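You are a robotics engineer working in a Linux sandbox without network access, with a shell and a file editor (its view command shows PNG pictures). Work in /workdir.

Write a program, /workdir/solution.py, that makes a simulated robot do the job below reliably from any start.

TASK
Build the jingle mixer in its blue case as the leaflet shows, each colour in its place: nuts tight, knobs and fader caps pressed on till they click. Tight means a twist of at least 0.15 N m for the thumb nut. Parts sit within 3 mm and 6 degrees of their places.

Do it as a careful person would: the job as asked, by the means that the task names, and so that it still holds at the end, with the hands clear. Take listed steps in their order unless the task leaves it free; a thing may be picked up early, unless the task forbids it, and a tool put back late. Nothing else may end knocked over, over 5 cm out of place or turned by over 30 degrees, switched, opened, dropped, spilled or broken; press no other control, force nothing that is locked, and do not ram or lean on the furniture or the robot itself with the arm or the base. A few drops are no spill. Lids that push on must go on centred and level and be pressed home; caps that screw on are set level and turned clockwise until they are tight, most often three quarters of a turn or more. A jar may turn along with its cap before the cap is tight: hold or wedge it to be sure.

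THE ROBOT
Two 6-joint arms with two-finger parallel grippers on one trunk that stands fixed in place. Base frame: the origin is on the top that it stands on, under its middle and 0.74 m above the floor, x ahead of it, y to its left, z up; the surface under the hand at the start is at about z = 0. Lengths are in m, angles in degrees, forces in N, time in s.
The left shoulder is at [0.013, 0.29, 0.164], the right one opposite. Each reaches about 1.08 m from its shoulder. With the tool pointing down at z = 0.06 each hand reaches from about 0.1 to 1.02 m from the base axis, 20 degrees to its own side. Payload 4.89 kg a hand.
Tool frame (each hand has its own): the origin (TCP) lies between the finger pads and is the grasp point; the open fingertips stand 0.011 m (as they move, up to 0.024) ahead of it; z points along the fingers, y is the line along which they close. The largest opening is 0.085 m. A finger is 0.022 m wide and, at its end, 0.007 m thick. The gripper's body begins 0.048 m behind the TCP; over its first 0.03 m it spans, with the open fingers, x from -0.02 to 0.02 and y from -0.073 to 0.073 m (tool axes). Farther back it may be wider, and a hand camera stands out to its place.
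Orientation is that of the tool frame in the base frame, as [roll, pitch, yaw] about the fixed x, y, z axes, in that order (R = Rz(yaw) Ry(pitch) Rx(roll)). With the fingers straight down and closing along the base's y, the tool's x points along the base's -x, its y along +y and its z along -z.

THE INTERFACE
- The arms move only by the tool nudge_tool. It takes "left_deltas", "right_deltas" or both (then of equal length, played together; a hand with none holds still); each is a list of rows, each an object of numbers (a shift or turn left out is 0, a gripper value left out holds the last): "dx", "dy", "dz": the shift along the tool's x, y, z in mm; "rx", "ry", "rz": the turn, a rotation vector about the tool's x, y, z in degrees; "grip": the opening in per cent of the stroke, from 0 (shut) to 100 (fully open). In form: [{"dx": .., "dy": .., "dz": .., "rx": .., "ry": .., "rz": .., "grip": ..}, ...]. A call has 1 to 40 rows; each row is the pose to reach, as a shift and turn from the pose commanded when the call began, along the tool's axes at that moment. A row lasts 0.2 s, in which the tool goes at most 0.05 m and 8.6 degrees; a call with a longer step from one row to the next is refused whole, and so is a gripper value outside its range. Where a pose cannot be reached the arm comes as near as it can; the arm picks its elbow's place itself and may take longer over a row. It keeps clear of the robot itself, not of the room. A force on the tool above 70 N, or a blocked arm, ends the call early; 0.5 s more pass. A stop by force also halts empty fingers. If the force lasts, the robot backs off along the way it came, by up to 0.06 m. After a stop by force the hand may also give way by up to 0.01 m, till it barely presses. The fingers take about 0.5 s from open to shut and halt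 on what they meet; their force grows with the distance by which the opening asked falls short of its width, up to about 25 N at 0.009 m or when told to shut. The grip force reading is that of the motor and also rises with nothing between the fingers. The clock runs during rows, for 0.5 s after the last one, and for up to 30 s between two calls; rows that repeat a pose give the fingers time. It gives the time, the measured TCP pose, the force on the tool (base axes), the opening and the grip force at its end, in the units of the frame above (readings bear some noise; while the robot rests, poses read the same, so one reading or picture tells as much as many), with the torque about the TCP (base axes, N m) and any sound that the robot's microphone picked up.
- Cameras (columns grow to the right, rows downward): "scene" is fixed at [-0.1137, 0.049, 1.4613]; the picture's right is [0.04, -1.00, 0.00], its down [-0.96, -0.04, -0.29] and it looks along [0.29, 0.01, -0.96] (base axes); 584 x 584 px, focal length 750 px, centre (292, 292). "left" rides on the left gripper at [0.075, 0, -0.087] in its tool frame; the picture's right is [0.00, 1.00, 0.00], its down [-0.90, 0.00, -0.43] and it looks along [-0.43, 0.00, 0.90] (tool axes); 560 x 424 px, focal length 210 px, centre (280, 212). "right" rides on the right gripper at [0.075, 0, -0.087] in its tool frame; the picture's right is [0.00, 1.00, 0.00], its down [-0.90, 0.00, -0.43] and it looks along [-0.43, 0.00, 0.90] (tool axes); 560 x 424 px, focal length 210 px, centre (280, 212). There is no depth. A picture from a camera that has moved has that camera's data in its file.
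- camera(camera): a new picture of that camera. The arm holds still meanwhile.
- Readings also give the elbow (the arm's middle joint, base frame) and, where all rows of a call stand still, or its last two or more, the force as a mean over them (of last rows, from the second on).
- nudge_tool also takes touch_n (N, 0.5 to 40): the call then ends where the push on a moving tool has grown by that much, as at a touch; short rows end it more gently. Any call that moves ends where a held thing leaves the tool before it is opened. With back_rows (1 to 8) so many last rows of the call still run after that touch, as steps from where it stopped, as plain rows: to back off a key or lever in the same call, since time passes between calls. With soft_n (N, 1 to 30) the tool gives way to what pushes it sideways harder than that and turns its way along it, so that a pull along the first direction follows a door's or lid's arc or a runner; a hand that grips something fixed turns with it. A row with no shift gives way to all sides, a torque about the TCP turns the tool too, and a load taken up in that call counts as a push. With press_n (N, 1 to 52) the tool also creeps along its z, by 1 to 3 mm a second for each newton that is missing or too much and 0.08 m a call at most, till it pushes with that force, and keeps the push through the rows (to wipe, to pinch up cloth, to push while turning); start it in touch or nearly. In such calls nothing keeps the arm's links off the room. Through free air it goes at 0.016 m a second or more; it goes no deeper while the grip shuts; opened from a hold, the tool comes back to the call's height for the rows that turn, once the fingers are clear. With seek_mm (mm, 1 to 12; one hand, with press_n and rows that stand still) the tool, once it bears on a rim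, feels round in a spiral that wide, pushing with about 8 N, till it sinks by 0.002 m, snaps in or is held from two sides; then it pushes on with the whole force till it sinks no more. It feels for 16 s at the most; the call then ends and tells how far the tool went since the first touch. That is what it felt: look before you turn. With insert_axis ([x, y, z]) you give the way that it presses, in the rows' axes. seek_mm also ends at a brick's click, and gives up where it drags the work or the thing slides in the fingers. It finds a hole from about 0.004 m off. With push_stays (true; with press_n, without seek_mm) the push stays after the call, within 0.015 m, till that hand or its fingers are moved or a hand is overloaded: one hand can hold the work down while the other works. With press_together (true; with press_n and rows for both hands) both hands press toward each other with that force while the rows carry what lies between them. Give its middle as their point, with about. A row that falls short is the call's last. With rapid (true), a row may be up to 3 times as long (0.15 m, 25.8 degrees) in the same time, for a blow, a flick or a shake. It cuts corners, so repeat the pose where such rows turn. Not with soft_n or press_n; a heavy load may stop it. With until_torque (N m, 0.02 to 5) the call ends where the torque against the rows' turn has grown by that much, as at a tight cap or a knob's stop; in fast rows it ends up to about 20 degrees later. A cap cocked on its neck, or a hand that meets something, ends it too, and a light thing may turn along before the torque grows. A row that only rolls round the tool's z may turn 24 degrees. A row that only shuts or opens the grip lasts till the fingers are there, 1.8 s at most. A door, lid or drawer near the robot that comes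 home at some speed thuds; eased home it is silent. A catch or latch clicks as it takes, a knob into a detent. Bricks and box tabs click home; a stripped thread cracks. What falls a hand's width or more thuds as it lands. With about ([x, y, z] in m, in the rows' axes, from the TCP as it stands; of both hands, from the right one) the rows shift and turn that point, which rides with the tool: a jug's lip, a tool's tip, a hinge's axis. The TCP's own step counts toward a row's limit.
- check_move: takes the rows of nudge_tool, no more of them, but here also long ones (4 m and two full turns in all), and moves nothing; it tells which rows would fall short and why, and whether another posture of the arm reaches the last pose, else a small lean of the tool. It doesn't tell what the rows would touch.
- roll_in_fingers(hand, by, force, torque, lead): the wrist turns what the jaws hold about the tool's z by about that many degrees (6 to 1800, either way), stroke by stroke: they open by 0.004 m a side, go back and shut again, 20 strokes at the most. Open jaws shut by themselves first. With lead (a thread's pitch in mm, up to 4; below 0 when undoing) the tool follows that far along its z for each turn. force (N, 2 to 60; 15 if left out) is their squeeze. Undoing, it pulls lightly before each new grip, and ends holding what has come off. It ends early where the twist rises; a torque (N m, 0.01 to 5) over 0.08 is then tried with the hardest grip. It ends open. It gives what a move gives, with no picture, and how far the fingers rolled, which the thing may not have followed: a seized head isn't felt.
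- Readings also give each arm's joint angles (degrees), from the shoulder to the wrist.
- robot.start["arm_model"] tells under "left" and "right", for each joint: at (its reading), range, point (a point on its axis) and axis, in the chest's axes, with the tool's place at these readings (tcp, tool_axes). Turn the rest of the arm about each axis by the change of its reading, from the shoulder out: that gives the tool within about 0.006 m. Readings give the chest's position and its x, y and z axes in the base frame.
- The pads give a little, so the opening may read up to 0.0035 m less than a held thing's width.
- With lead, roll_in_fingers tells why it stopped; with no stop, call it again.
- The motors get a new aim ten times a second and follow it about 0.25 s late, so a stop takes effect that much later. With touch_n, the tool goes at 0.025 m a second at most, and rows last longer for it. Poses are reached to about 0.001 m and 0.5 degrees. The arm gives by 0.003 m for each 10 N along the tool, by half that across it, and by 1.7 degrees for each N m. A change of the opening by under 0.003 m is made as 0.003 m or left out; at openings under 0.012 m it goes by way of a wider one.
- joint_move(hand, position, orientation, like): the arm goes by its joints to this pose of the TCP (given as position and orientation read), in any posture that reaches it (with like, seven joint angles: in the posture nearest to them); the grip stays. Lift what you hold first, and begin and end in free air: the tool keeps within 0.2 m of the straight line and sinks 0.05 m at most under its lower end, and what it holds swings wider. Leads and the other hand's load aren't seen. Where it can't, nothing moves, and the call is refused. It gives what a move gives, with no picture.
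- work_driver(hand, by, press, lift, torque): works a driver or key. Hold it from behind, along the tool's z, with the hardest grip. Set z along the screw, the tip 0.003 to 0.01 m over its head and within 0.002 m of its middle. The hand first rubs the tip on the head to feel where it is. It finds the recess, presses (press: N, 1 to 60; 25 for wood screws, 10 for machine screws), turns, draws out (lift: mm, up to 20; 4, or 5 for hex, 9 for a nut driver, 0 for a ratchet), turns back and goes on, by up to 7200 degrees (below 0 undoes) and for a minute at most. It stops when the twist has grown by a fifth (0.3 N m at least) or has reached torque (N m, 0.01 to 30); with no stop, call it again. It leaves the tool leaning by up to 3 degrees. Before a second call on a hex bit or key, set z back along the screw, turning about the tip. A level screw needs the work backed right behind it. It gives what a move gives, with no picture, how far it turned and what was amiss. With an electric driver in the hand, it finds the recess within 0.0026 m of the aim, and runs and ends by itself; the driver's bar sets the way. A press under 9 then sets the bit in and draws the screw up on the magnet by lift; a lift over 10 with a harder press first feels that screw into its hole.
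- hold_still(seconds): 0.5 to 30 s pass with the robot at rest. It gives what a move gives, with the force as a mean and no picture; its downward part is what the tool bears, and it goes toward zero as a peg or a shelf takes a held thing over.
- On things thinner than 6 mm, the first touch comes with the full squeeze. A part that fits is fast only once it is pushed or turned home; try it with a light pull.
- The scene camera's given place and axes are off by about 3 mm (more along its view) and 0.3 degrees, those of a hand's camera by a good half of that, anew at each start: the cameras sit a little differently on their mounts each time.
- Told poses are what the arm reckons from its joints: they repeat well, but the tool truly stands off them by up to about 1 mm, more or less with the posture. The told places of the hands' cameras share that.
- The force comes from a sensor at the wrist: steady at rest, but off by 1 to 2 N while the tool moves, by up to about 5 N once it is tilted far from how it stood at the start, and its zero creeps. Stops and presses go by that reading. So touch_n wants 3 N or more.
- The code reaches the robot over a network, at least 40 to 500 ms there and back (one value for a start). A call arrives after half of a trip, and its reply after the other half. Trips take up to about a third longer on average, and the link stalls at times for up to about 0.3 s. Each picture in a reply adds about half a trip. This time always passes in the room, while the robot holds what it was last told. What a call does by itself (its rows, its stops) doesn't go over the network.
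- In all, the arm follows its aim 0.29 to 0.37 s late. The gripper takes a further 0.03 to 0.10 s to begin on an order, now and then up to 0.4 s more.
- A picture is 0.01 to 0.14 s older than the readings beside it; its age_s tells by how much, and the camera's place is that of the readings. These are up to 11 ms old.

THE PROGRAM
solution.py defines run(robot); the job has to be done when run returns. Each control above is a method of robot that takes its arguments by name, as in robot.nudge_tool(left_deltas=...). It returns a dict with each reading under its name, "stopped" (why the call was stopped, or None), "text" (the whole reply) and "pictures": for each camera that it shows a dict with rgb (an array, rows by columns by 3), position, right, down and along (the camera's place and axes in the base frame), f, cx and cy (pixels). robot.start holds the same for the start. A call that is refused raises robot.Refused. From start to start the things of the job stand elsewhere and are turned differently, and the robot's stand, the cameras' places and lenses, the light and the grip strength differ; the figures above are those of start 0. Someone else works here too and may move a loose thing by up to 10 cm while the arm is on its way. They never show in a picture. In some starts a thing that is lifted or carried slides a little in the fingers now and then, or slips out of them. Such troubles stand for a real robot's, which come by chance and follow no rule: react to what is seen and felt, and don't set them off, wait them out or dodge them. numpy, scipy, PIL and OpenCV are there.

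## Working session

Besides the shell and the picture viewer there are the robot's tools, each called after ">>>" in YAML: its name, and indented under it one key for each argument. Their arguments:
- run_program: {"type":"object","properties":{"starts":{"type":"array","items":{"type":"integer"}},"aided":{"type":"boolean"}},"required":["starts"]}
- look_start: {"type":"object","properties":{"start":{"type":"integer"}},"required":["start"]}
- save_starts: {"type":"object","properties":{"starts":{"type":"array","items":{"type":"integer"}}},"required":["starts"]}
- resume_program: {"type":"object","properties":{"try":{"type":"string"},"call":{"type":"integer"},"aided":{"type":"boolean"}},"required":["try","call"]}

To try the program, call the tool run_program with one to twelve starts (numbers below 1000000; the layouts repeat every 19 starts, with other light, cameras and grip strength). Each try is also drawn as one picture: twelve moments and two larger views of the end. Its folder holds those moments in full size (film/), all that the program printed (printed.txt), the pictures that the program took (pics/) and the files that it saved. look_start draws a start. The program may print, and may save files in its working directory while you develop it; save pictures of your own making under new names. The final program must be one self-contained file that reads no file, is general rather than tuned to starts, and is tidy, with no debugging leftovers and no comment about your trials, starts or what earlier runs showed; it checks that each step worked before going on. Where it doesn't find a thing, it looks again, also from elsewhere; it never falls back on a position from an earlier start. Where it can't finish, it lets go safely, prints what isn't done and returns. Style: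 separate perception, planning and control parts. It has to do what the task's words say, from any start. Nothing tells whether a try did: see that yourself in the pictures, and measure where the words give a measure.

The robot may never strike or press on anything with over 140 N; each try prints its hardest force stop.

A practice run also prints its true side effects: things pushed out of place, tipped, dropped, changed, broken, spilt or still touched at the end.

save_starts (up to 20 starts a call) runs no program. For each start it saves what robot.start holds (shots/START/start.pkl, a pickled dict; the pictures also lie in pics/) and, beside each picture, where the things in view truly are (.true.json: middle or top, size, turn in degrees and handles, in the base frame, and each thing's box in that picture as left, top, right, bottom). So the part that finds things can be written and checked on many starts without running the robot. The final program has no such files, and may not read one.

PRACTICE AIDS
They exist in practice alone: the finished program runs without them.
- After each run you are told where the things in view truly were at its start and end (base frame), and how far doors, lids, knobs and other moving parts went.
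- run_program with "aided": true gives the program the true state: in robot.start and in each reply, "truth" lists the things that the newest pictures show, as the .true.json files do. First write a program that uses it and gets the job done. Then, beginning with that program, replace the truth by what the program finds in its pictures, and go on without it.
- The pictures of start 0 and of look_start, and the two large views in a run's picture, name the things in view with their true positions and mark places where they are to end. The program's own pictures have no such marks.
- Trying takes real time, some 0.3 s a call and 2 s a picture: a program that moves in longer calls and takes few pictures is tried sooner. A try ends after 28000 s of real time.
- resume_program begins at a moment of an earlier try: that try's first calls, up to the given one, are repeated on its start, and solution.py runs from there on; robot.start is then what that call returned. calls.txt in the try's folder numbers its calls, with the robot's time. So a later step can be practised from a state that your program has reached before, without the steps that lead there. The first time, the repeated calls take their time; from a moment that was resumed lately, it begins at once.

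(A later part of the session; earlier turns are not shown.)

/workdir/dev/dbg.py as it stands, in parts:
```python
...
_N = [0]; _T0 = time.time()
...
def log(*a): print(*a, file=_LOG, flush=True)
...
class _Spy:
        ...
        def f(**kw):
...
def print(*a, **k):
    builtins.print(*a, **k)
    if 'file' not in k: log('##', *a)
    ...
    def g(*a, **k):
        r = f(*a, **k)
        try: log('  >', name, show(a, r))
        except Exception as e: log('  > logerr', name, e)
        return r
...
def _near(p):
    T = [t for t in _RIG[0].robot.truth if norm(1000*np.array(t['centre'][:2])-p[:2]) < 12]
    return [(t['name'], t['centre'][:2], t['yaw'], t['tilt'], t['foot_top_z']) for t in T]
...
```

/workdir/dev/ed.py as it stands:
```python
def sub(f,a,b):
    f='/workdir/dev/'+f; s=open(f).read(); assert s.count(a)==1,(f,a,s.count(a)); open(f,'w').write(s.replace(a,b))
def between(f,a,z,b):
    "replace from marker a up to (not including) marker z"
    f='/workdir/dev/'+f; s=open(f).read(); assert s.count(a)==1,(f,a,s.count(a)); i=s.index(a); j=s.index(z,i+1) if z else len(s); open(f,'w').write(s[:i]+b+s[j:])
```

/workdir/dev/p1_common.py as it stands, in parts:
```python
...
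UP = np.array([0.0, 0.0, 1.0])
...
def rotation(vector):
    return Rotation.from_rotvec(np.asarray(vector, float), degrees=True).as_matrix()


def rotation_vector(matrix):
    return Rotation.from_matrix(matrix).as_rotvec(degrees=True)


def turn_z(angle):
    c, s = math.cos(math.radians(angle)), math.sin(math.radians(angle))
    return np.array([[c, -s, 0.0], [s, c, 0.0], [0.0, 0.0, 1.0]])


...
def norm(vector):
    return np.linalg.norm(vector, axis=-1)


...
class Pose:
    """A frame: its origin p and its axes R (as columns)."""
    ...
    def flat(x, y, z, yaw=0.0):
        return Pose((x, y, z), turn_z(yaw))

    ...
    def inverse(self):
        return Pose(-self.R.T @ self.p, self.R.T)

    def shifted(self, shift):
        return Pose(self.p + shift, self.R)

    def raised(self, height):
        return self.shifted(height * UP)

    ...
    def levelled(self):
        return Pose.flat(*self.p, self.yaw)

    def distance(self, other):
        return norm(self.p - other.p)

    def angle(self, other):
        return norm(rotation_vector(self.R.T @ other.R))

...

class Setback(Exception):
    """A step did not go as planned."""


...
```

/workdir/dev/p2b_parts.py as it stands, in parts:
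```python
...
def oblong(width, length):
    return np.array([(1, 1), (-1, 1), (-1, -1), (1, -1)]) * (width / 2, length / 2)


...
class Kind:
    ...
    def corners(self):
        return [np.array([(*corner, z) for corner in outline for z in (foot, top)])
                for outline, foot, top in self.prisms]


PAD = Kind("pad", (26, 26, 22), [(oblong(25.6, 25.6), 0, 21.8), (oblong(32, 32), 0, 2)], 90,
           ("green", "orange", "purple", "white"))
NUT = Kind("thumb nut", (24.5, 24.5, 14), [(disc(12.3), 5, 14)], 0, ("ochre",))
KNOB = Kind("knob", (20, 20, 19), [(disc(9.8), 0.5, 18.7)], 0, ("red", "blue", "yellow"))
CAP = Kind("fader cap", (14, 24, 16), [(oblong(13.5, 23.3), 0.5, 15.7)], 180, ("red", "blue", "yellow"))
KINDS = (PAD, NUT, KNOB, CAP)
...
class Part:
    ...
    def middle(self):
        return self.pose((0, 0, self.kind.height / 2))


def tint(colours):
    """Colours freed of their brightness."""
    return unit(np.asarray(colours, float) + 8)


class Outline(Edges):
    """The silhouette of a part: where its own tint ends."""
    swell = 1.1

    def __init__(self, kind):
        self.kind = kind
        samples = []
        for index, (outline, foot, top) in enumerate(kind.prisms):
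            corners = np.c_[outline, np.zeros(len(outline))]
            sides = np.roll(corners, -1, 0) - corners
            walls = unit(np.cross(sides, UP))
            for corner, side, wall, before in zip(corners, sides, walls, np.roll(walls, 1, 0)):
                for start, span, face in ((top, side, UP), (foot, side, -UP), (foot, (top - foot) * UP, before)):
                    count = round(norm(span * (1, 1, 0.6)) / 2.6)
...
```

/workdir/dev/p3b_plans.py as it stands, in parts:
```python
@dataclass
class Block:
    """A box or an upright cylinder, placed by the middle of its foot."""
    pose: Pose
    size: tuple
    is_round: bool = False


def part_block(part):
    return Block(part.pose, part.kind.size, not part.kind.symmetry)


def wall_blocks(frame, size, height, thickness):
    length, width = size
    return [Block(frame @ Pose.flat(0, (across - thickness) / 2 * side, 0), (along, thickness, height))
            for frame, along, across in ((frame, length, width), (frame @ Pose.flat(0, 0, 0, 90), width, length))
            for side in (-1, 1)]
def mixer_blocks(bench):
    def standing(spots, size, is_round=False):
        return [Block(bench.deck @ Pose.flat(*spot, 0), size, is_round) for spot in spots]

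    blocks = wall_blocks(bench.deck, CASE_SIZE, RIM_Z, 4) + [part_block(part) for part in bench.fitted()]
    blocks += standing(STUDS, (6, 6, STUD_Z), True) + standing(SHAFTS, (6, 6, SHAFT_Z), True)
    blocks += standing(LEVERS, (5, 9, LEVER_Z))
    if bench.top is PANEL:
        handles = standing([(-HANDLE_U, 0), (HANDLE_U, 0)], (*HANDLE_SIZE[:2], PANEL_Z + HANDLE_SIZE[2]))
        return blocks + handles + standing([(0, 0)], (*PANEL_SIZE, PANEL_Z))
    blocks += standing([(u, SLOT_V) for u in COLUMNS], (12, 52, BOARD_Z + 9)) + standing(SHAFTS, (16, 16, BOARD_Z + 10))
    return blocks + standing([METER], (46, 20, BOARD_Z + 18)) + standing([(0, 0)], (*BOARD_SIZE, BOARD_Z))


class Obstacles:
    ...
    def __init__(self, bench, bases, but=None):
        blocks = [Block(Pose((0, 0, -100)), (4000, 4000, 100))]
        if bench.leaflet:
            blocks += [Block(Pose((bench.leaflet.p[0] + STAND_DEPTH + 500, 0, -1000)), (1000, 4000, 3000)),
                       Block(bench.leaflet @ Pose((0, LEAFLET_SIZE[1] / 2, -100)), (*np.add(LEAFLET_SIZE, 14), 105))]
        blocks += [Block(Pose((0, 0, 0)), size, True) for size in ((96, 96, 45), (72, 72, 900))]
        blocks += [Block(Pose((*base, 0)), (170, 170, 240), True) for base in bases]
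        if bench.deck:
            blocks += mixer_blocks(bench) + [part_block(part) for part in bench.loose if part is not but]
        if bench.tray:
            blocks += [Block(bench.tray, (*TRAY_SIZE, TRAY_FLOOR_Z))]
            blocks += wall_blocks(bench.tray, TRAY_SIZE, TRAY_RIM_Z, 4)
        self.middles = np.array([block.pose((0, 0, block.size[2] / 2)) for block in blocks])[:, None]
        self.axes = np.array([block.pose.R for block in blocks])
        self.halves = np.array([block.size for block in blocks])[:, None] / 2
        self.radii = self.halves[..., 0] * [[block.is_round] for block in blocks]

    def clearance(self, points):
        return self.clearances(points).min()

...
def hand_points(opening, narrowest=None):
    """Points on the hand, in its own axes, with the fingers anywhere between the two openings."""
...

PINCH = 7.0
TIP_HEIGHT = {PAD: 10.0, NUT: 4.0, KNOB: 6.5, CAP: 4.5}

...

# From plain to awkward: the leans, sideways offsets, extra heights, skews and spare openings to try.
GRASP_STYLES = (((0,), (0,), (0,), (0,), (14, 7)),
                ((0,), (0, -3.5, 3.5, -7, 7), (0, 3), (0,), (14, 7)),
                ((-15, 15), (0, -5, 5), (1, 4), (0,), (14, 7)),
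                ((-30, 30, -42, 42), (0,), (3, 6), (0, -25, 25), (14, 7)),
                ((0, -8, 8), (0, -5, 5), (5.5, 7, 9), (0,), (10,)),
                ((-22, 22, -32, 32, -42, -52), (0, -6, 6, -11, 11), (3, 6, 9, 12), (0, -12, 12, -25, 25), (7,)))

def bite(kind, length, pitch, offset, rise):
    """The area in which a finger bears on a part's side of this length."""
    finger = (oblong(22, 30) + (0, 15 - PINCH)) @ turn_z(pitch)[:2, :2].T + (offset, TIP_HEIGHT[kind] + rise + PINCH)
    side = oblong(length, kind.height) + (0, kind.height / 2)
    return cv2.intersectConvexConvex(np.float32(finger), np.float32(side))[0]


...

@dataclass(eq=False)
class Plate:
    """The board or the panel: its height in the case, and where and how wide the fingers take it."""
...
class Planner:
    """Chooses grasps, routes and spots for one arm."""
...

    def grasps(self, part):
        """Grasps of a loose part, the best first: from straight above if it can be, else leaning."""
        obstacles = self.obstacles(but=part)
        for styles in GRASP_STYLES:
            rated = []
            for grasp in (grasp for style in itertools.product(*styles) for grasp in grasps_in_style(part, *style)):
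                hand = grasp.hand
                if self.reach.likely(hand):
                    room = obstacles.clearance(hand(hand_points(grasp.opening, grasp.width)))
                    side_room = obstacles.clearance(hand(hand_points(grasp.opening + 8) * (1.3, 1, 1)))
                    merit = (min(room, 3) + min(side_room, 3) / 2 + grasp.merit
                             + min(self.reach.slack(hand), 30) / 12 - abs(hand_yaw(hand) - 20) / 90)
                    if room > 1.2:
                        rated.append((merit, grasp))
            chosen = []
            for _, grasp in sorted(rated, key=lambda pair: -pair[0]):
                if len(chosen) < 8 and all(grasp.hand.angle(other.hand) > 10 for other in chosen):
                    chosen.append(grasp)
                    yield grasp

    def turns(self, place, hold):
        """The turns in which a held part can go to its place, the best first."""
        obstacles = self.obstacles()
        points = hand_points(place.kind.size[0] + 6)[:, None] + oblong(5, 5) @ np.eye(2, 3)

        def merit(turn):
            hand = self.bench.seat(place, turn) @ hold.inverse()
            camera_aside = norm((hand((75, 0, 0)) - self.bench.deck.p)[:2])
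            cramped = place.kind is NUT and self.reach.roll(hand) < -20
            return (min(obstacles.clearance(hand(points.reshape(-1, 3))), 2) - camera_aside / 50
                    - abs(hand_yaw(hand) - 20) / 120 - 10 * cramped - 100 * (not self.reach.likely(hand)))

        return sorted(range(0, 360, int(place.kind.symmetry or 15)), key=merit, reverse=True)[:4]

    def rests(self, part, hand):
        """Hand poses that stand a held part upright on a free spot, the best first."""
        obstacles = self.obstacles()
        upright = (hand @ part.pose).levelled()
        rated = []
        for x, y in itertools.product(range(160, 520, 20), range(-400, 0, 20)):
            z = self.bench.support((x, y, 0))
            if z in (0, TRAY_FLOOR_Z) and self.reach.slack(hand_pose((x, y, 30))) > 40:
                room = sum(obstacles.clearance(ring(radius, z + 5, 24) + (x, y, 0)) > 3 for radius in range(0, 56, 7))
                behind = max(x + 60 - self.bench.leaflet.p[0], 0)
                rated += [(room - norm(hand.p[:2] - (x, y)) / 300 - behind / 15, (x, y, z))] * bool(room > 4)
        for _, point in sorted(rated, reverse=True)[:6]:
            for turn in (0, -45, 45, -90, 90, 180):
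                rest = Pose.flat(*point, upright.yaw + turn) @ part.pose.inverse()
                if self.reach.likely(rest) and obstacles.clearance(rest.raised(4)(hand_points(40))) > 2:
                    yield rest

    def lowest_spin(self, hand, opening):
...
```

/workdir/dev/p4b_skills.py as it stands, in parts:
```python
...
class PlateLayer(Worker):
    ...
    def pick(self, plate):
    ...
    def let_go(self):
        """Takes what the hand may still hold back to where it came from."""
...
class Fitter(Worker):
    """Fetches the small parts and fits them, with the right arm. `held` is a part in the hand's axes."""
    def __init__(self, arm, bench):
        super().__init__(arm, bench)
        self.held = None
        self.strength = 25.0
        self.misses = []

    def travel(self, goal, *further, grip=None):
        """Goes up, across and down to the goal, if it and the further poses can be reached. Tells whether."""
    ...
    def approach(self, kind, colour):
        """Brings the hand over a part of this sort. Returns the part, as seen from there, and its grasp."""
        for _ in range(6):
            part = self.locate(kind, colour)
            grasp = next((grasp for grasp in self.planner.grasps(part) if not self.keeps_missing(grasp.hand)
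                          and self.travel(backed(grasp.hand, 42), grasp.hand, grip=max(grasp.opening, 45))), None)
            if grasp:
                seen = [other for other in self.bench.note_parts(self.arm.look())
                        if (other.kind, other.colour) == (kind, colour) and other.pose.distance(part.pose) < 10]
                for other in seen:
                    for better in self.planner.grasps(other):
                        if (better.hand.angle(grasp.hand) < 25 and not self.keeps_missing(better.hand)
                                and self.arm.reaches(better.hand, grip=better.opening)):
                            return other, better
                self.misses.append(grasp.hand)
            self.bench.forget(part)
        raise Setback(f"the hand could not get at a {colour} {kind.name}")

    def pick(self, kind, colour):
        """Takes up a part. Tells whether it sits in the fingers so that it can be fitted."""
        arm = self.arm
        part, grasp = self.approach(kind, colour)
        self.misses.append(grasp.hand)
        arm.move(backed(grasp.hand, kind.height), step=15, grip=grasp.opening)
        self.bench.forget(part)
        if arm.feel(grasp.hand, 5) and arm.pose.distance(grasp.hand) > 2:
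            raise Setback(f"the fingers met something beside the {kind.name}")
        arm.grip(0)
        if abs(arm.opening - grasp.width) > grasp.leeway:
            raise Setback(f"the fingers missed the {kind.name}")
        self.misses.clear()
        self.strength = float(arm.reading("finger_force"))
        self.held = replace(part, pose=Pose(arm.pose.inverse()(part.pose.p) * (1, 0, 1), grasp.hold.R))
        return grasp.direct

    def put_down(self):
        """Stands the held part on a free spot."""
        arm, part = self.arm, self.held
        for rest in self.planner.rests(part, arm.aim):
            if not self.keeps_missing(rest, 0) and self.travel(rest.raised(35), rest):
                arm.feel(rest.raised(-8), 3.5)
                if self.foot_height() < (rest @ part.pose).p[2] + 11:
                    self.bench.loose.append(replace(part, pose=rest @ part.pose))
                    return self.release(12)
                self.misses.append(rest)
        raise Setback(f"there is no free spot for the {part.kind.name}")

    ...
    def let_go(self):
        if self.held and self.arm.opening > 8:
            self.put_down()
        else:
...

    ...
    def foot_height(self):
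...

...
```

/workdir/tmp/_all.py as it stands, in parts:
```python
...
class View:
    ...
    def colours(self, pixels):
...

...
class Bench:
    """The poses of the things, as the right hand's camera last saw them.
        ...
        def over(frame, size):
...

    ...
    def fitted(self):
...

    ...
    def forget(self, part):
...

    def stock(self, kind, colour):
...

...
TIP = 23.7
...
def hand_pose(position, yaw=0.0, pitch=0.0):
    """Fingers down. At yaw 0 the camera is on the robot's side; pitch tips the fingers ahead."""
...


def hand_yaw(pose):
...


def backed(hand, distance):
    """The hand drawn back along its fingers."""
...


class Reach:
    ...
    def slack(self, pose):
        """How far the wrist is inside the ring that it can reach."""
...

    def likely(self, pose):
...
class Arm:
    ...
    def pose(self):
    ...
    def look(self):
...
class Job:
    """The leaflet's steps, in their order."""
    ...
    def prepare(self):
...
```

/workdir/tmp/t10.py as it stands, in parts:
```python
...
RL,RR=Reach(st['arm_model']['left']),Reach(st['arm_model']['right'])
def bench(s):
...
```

```bash
cd /workdir; cp -r dev dev_bak_038; cd dev; cat > e_.py <<'EOF'
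from ed import *
sub('p3b_plans.py','''@dataclass
class Block:
    """A box or an upright cylinder, placed by the middle of its foot."""
    pose: Pose
    size: tuple
    is_round: bool = False


def part_block(part):
    return Block(part.pose, part.kind.size, not part.kind.symmetry)


''','')
sub('p1_common.py','''class Setback(''','''@dataclass
class Block:
    """A box or an upright cylinder, placed by the middle of its foot."""
    pose: Pose
    size: tuple
    is_round: bool = False


class Setback(''')
sub('p3b_plans.py','[part_block(part) for part in bench.fitted()]','[part.block for part in bench.fitted()]')
sub('p3b_plans.py','[part_block(part) for part in bench.loose','[part.block for part in bench.loose')
sub('p2b_parts.py','''        return self.pose((0, 0, self.kind.height / 2))

''','''        return self.pose((0, 0, self.kind.height / 2))

    @property
    def toppled(self):
        """By how many quarter turns it has fallen over."""
        return round(self.pose.tilt / 90)

    @property
    def block(self):
        """The room that it takes up, whichever way up it lies."""
        R = self.pose.R
        x, y, _ = R[:, 0] if abs(R[2, 0]) < 0.7 else R[:, 1]
        axes = turn_z(math.degrees(math.atan2(y, x)))
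        size = abs(axes.T @ R).round() @ np.maximum(self.kind.size, bool(self.toppled) * self.kind.span)
        is_round = not self.kind.symmetry and self.toppled != 1
        return Block(Pose(self.middle - size[2] / 2 * UP, axes), tuple(size), is_round)

    def placed(self, frame):
        return replace(self, pose=frame @ self.pose)

''')
sub('p2b_parts.py','''                for outline, foot, top in self.prisms]

''','''                for outline, foot, top in self.prisms]

    @property
    def span(self):
        return np.ptp(np.vstack(self.corners), axis=0)

''')
between('p3b_plans.py','@dataclass\nclass Grasp','# From plain','''@dataclass
class Grasp:
    """Where the hand takes a part, how the part then sits in it, and whether it can be fitted like that.

    If it can't, it is set down again, with the hand leaning by `rest_pitch`."""
    hand: Pose
    hold: Pose
    width: float
    leeway: float
    opening: float
    direct: bool
    rest_pitch: float
    merit: float


''')
between('p3b_plans.py','def bite(','@dataclass(eq=False)\nclass Plate','''def bite(side, pinch, pitch):
    """The area in which a finger bears on a side of this size, when it pinches at this point of it."""
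    finger = (oblong(22, 30) + (0, 15 - PINCH)) @ turn_z(pitch)[:2, :2].T + pinch
    return cv2.intersectConvexConvex(np.float32(finger), np.float32(oblong(*side) + (0, side[1] / 2)))[0]


def sides(block):
    """The turns from which a block can be gripped, with its length along the fingers and its width between them."""
    for turn in range(0, 360, 15 if block.is_round else 90):
        yield turn, *(block.size[:2] if turn % 180 == 0 else block.size[1::-1])


def pinching(block, turn, pinch, pitch):
    yaw = block.pose.yaw + turn
    return backed(hand_pose(block.pose.p + turn_z(yaw) @ (pinch[0], 0, pinch[1]), yaw, pitch), TIP - PINCH)


def grasps_in_style(part, pitch, offset, rise, skew, play):
    """The grasps of one style all round a part. Fingers that come askew may turn it square as they shut."""
    kind, block = part.kind, part.block
    pinch = (offset, TIP_HEIGHT[kind] + rise + PINCH)
    for turn, length, width in sides(block):
        area = bite((8 if block.is_round else length, block.size[2]), pinch, pitch)
        if area < 18 + 1.5 * abs(skew) or (skew and block.is_round):
            continue
        hand = pinching(block, turn + skew, pinch, pitch)
        hold = pinching(block, 0 if block.is_round else turn, pinch, pitch).inverse() @ part.pose
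        direct = (not part.toppled and pitch == 0 and rise <= 3 and width == kind.size[0]
                  and abs(offset) <= (0 if kind is NUT else 4))
        spare = abs(skew) * (1 / 3 + abs(offset) / 30)
        merit = play / 7 + 2 * direct + min(area, 80) / 30 - abs(pitch) / 12 - spare / 8
        yield Grasp(hand, hold, width, 3 + abs(skew) / 4 + 4 * part.toppled, width + play + spare, direct, pitch, merit)


def righting_grasps(part):
    """Grasps from aslant after which the hand leans the other way, and so tips the part towards upright."""
    block = part.block
    for (turn, length, width), pitch in itertools.product(sides(block), (-57, -50, 33, 40)):
        lean = -np.sign(pitch)
        pinch = (lean * max(SLANT_PINCH_Z - length / 2, 0), max(SLANT_PINCH_Z, block.size[2] / 2))
        hand = pinching(block, turn, pinch, pitch)
        hold = hand.inverse() @ part.pose @ Pose.flat(0, 0, 0, -turn * block.is_round)
        if replace(part, pose=hand_pose(hand.p, 0, pitch + 90 * lean) @ hold).toppled < part.toppled:
            yield Grasp(hand, hold, width, 7, width + 14, False, pitch + 90 * lean, width / 5)


''')
sub('p3b_plans.py','PINCH = 7.0\n','PINCH, SLANT_PINCH_Z = 7.0, 15.0\n')
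between('p3b_plans.py','    def grasps(self, part)','    def turns(','''    def grasps(self, part):
        """Grasps of a loose part, the best first: from straight above if it can be, else leaning."""
        obstacles = self.obstacles(but=part)
        yield from self.best(righting_grasps(part), obstacles)
        for styles in GRASP_STYLES:
            yield from self.best((grasp for style in itertools.product(*styles)
                                  for grasp in grasps_in_style(part, *style)), obstacles)

    def best(self, grasps, obstacles):
        """Of the grasps that have room, the best few that differ from each other."""
        rated, chosen = [], []
        for grasp in grasps:
            hand = grasp.hand
            room = self.reach.likely(hand) and obstacles.clearance(hand(hand_points(grasp.opening, grasp.width)))
            if room > 1.2:
                side_room = obstacles.clearance(hand(hand_points(grasp.opening + 8) * (1.3, 1, 1)))
                rated.append((min(room, 3) + min(side_room, 3) / 2 + grasp.merit
                              + min(self.reach.slack(hand), 30) / 12 - abs(hand_yaw(hand) - 20) / 90, grasp))
        for _, grasp in sorted(rated, key=lambda pair: -pair[0]):
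            if len(chosen) < 8 and all(grasp.hand.angle(other.hand) > 10 for other in chosen):
                chosen.append(grasp)
        return chosen

''')
sub('p3b_plans.py','''    def rests(self, part, hand):
        """Hand poses that stand a held part upright on a free spot, the best first."""
        obstacles = self.obstacles()
        upright = (hand @ part.pose).levelled()
''','''    def rests(self, part, hand, pitch):
        """Hand poses that set a held part on a free spot, the best first. A toppled one needs room to be righted."""
        obstacles = self.obstacles()
''')
sub('p3b_plans.py','''        for _, point in sorted(rated, reverse=True)[:6]:
            for turn in (0, -45, 45, -90, 90, 180):
                rest = Pose.flat(*point, upright.yaw + turn) @ part.pose.inverse()
                if self.reach.likely(rest) and obstacles.clearance(rest.raised(4)(hand_points(40))) > 2:
                    yield rest
''','''        for (_, point), turn in itertools.product(sorted(rated, reverse=True)[:30], (0, -45, 45, -90, 90, 180)):
            rest = hand_pose(point, hand_yaw(hand) + turn, pitch)
            rest = rest.shifted(point - part.placed(rest).block.pose.p)
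            lying = part.placed(rest)
            if (self.reach.likely(rest) and obstacles.clearance(rest.raised(4)(hand_points(40))) > 2
                    and (not lying.toppled or self.best(righting_grasps(lying), obstacles))):
                yield rest
''')
sub('p4b_skills.py','''        self.held = None
        self.strength''','''        self.held = self.grasp = None
        self.strength''')
sub('p4b_skills.py','''        self.held = replace(part, pose=Pose(arm.pose.inverse()(part.pose.p) * (1, 0, 1), grasp.hold.R))
''','''        miss = grasp.hand.inverse()(part.middle) - arm.pose.inverse()(part.middle)
        self.held, self.grasp = replace(part, pose=grasp.hold.shifted(miss * (-1, 0, -1))), grasp
''')
sub('p4b_skills.py','self.planner.rests(part, arm.aim)','self.planner.rests(part, arm.aim, self.grasp.rest_pitch)')
sub('p4b_skills.py','''                if self.foot_height() < (rest @ part.pose).p[2] + 11:
                    self.bench.loose.append(replace(part, pose=rest @ part.pose))
''','''                if arm.pose.p[2] < rest.p[2] + 11:
                    self.bench.loose.append(part.placed(rest))
''')
sub('p4b_skills.py','and other.pose.distance(part.pose) < 10]','and norm(other.middle - part.middle) < 10]')
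EOF
python e_.py; cd ..; cat > dev/x_flip.py <<'EOF'

def run(robot):
    job = Job(robot); job.prepare(); f = job.fitter; arm = f.arm; b = job.bench
    rng = np.random.default_rng(int(abs(arm.mount[0])*1e4)); real = Bench.note_parts; real_locate = Fitter.locate
    def shoot(part, label):
        p = part.block.pose.p; y0 = rng.uniform(-20, 40)
        for yaw, z in ((y0, 75), (y0+70, 75), (y0+130, 75), (y0, 160)):
            if f.travel(hand_pose(p + (0, 0, z), yaw), grip=45):
                arm.look(); log('DATA', _N[0], part.kind.name.replace(' ', '_'), part.colour, label, *part.middle.round(1), *rotation_vector(part.pose.R).round(1), _near(p))
        print(part.colour, part.kind.name, label, p.round(), [(t[1], t[3]) for t in _near(p)])
    for kind in (NUT, CAP, KNOB, PAD):
        colour = str(rng.choice(kind.colours))
        try:
            Bench.note_parts = real; Fitter.locate = real_locate
            f.pick(kind, colour); f.put_down()
            Bench.note_parts = lambda s, v: s.loose; Fitter.locate = lambda s, k, c: s.bench.loose[-1]
            flip = Pose((0, 0, kind.height), rotation((0, 180, 0)))
            for label in (1, 2, 3, 0):
                if label in (1, 3): b.loose[-1].pose = b.loose[-1].pose @ flip
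                f.pick(kind, colour); w = arm.opening; f.put_down(); part = b.loose[-1]
                print('  width', round(w, 1), f.grasp.width, f.grasp.rest_pitch)
                shoot(replace(part, pose=part.pose @ flip) if label in (1, 2) else part, label)
        except Setback as s:
            print(kind.name, round(arm.opening, 1), s); f.let_go()
EOF
dev/mk.sh dev/x_flip.py; cat > tmp/t47.py <<'EOF'
from t10 import *
b=bench(3); pr=Planner(b,RR,[RL.base,RR.base])
for kind in KINDS:
    part=b.stock(kind,kind.colours[0])[0]; part.pose=part.pose@Pose((0,0,kind.height),rotation((0,180,0)))
    for k in range(5):
        t=time.time(); g=next(pr.grasps(part)); b.forget(part)
        if g.direct: break
        held=replace(part,pose=g.hold); rest=next(pr.rests(held,g.hand,g.rest_pitch)); part=held.placed(rest); b.loose.append(part)
        print(kind.name,round(180-g.hand.tilt),g.rest_pitch,g.width,'->',part.toppled,round(part.pose.tilt,1),part.block.pose.p.round(1),np.array(part.block.size),round(time.time()-t,1))
EOF
PYTHONPATH=$PYTHONPATH:/workdir/tmp python tmp/t47.py
```

```text
pad 33 -57 32.0 -> 1 90.0 [160. -20.  -0.] [32. 22. 32.] 0.4
pad 33 -57 32.0 -> 0 0.0 [160. -20.   0.] [26. 26. 22.] 0.3
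thumb nut 33 -57 24.6 -> 1 90.0 [160. -20.   0.] [24.6 14.  24.6] 0.5
thumb nut 33 -57 24.6 -> 0 0.0 [160. -20.   0.] [24.5 24.5 14. ] 0.3
knob 33 -57 20.0 -> 1 90.0 [160. -20.   0.] [20. 19. 20.] 0.4
knob 33 -57 20.0 -> 0 0.0 [160. -20.  -0.] [20. 20. 19.] 0.3
fader cap 15 -15 14.0 -> 2 180.0 [160. -20.   0.] [14. 24. 16.] 0.4
fader cap 33 -57 24.0 -> 1 90.0 [160. -20.   0.] [24. 16. 14.] 0.3
fader cap 33 -57 24.0 -> 0 0.0 [160. -20.   0.] [14. 24. 16.] 0.3
```

```bash
cd /workdir; ls; ls dev; wc -l dev/p*.py; cat dev/mk.sh; cat dev/x_flip.py
```

```text
dev
dev_bak_027
dev_bak_032
dev_bak_038
log.txt
pics
runs
shots
solution.py
start0
survey
tmp
ba.py
cam.py
dbg.py
dv.py
e_.py
ed.py
lg.sh
lib0.py
lib1.py
mk.sh
p1_common.py
p2a_views.py
p2b_parts.py
p2c_bench.py
p3a_reach.py
p3b_plans.py
p4a_control.py
p4b_skills.py
p5_job.py
sm.sh
vw.py
x_bite.py
x_drop.py
x_flip.py
x_reach.py
  131 dev/p1_common.py
  386 dev/p2a_views.py
  294 dev/p2b_parts.py
   84 dev/p2c_bench.py
   72 dev/p3a_reach.py
  292 dev/p3b_plans.py
  119 dev/p4a_control.py
  421 dev/p4b_skills.py
   99 dev/p5_job.py
 1898 total
#!/bin/sh
cd /workdir; cat dev/p[0-9]*.py dev/dbg.py "$@" > solution.py

def run(robot):
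    job = Job(robot); job.prepare(); f = job.fitter; arm = f.arm; b = job.bench
    rng = np.random.default_rng(int(abs(arm.mount[0])*1e4)); real = Bench.note_parts; real_locate = Fitter.locate
    def shoot(part, label):
        p = part.block.pose.p; y0 = rng.uniform(-20, 40)
        for yaw, z in ((y0, 75), (y0+70, 75), (y0+130, 75), (y0, 160)):
            if f.travel(hand_pose(p + (0, 0, z), yaw), grip=45):
                arm.look(); log('DATA', _N[0], part.kind.name.replace(' ', '_'), part.colour, label, *part.middle.round(1), *rotation_vector(part.pose.R).round(1), _near(p))
        print(part.colour, part.kind.name, label, p.round(), [(t[1], t[3]) for t in _near(p)])
    for kind in (NUT, CAP, KNOB, PAD):
        colour = str(rng.choice(kind.colours))
        try:
            Bench.note_parts = real; Fitter.locate = real_locate
            f.pick(kind, colour); f.put_down()
            Bench.note_parts = lambda s, v: s.loose; Fitter.locate = lambda s, k, c: s.bench.loose[-1]
            flip = Pose((0, 0, kind.height), rotation((0, 180, 0)))
            for label in (1, 2, 3, 0):
                if label in (1, 3): b.loose[-1].pose = b.loose[-1].pose @ flip
                f.pick(kind, colour); w = arm.opening; f.put_down(); part = b.loose[-1]
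                print('  width', round(w, 1), f.grasp.width, f.grasp.rest_pitch)
                shoot(replace(part, pose=part.pose @ flip) if label in (1, 2) else part, label)
        except Setback as s:
            print(kind.name, round(arm.opening, 1), s); f.let_go()
```

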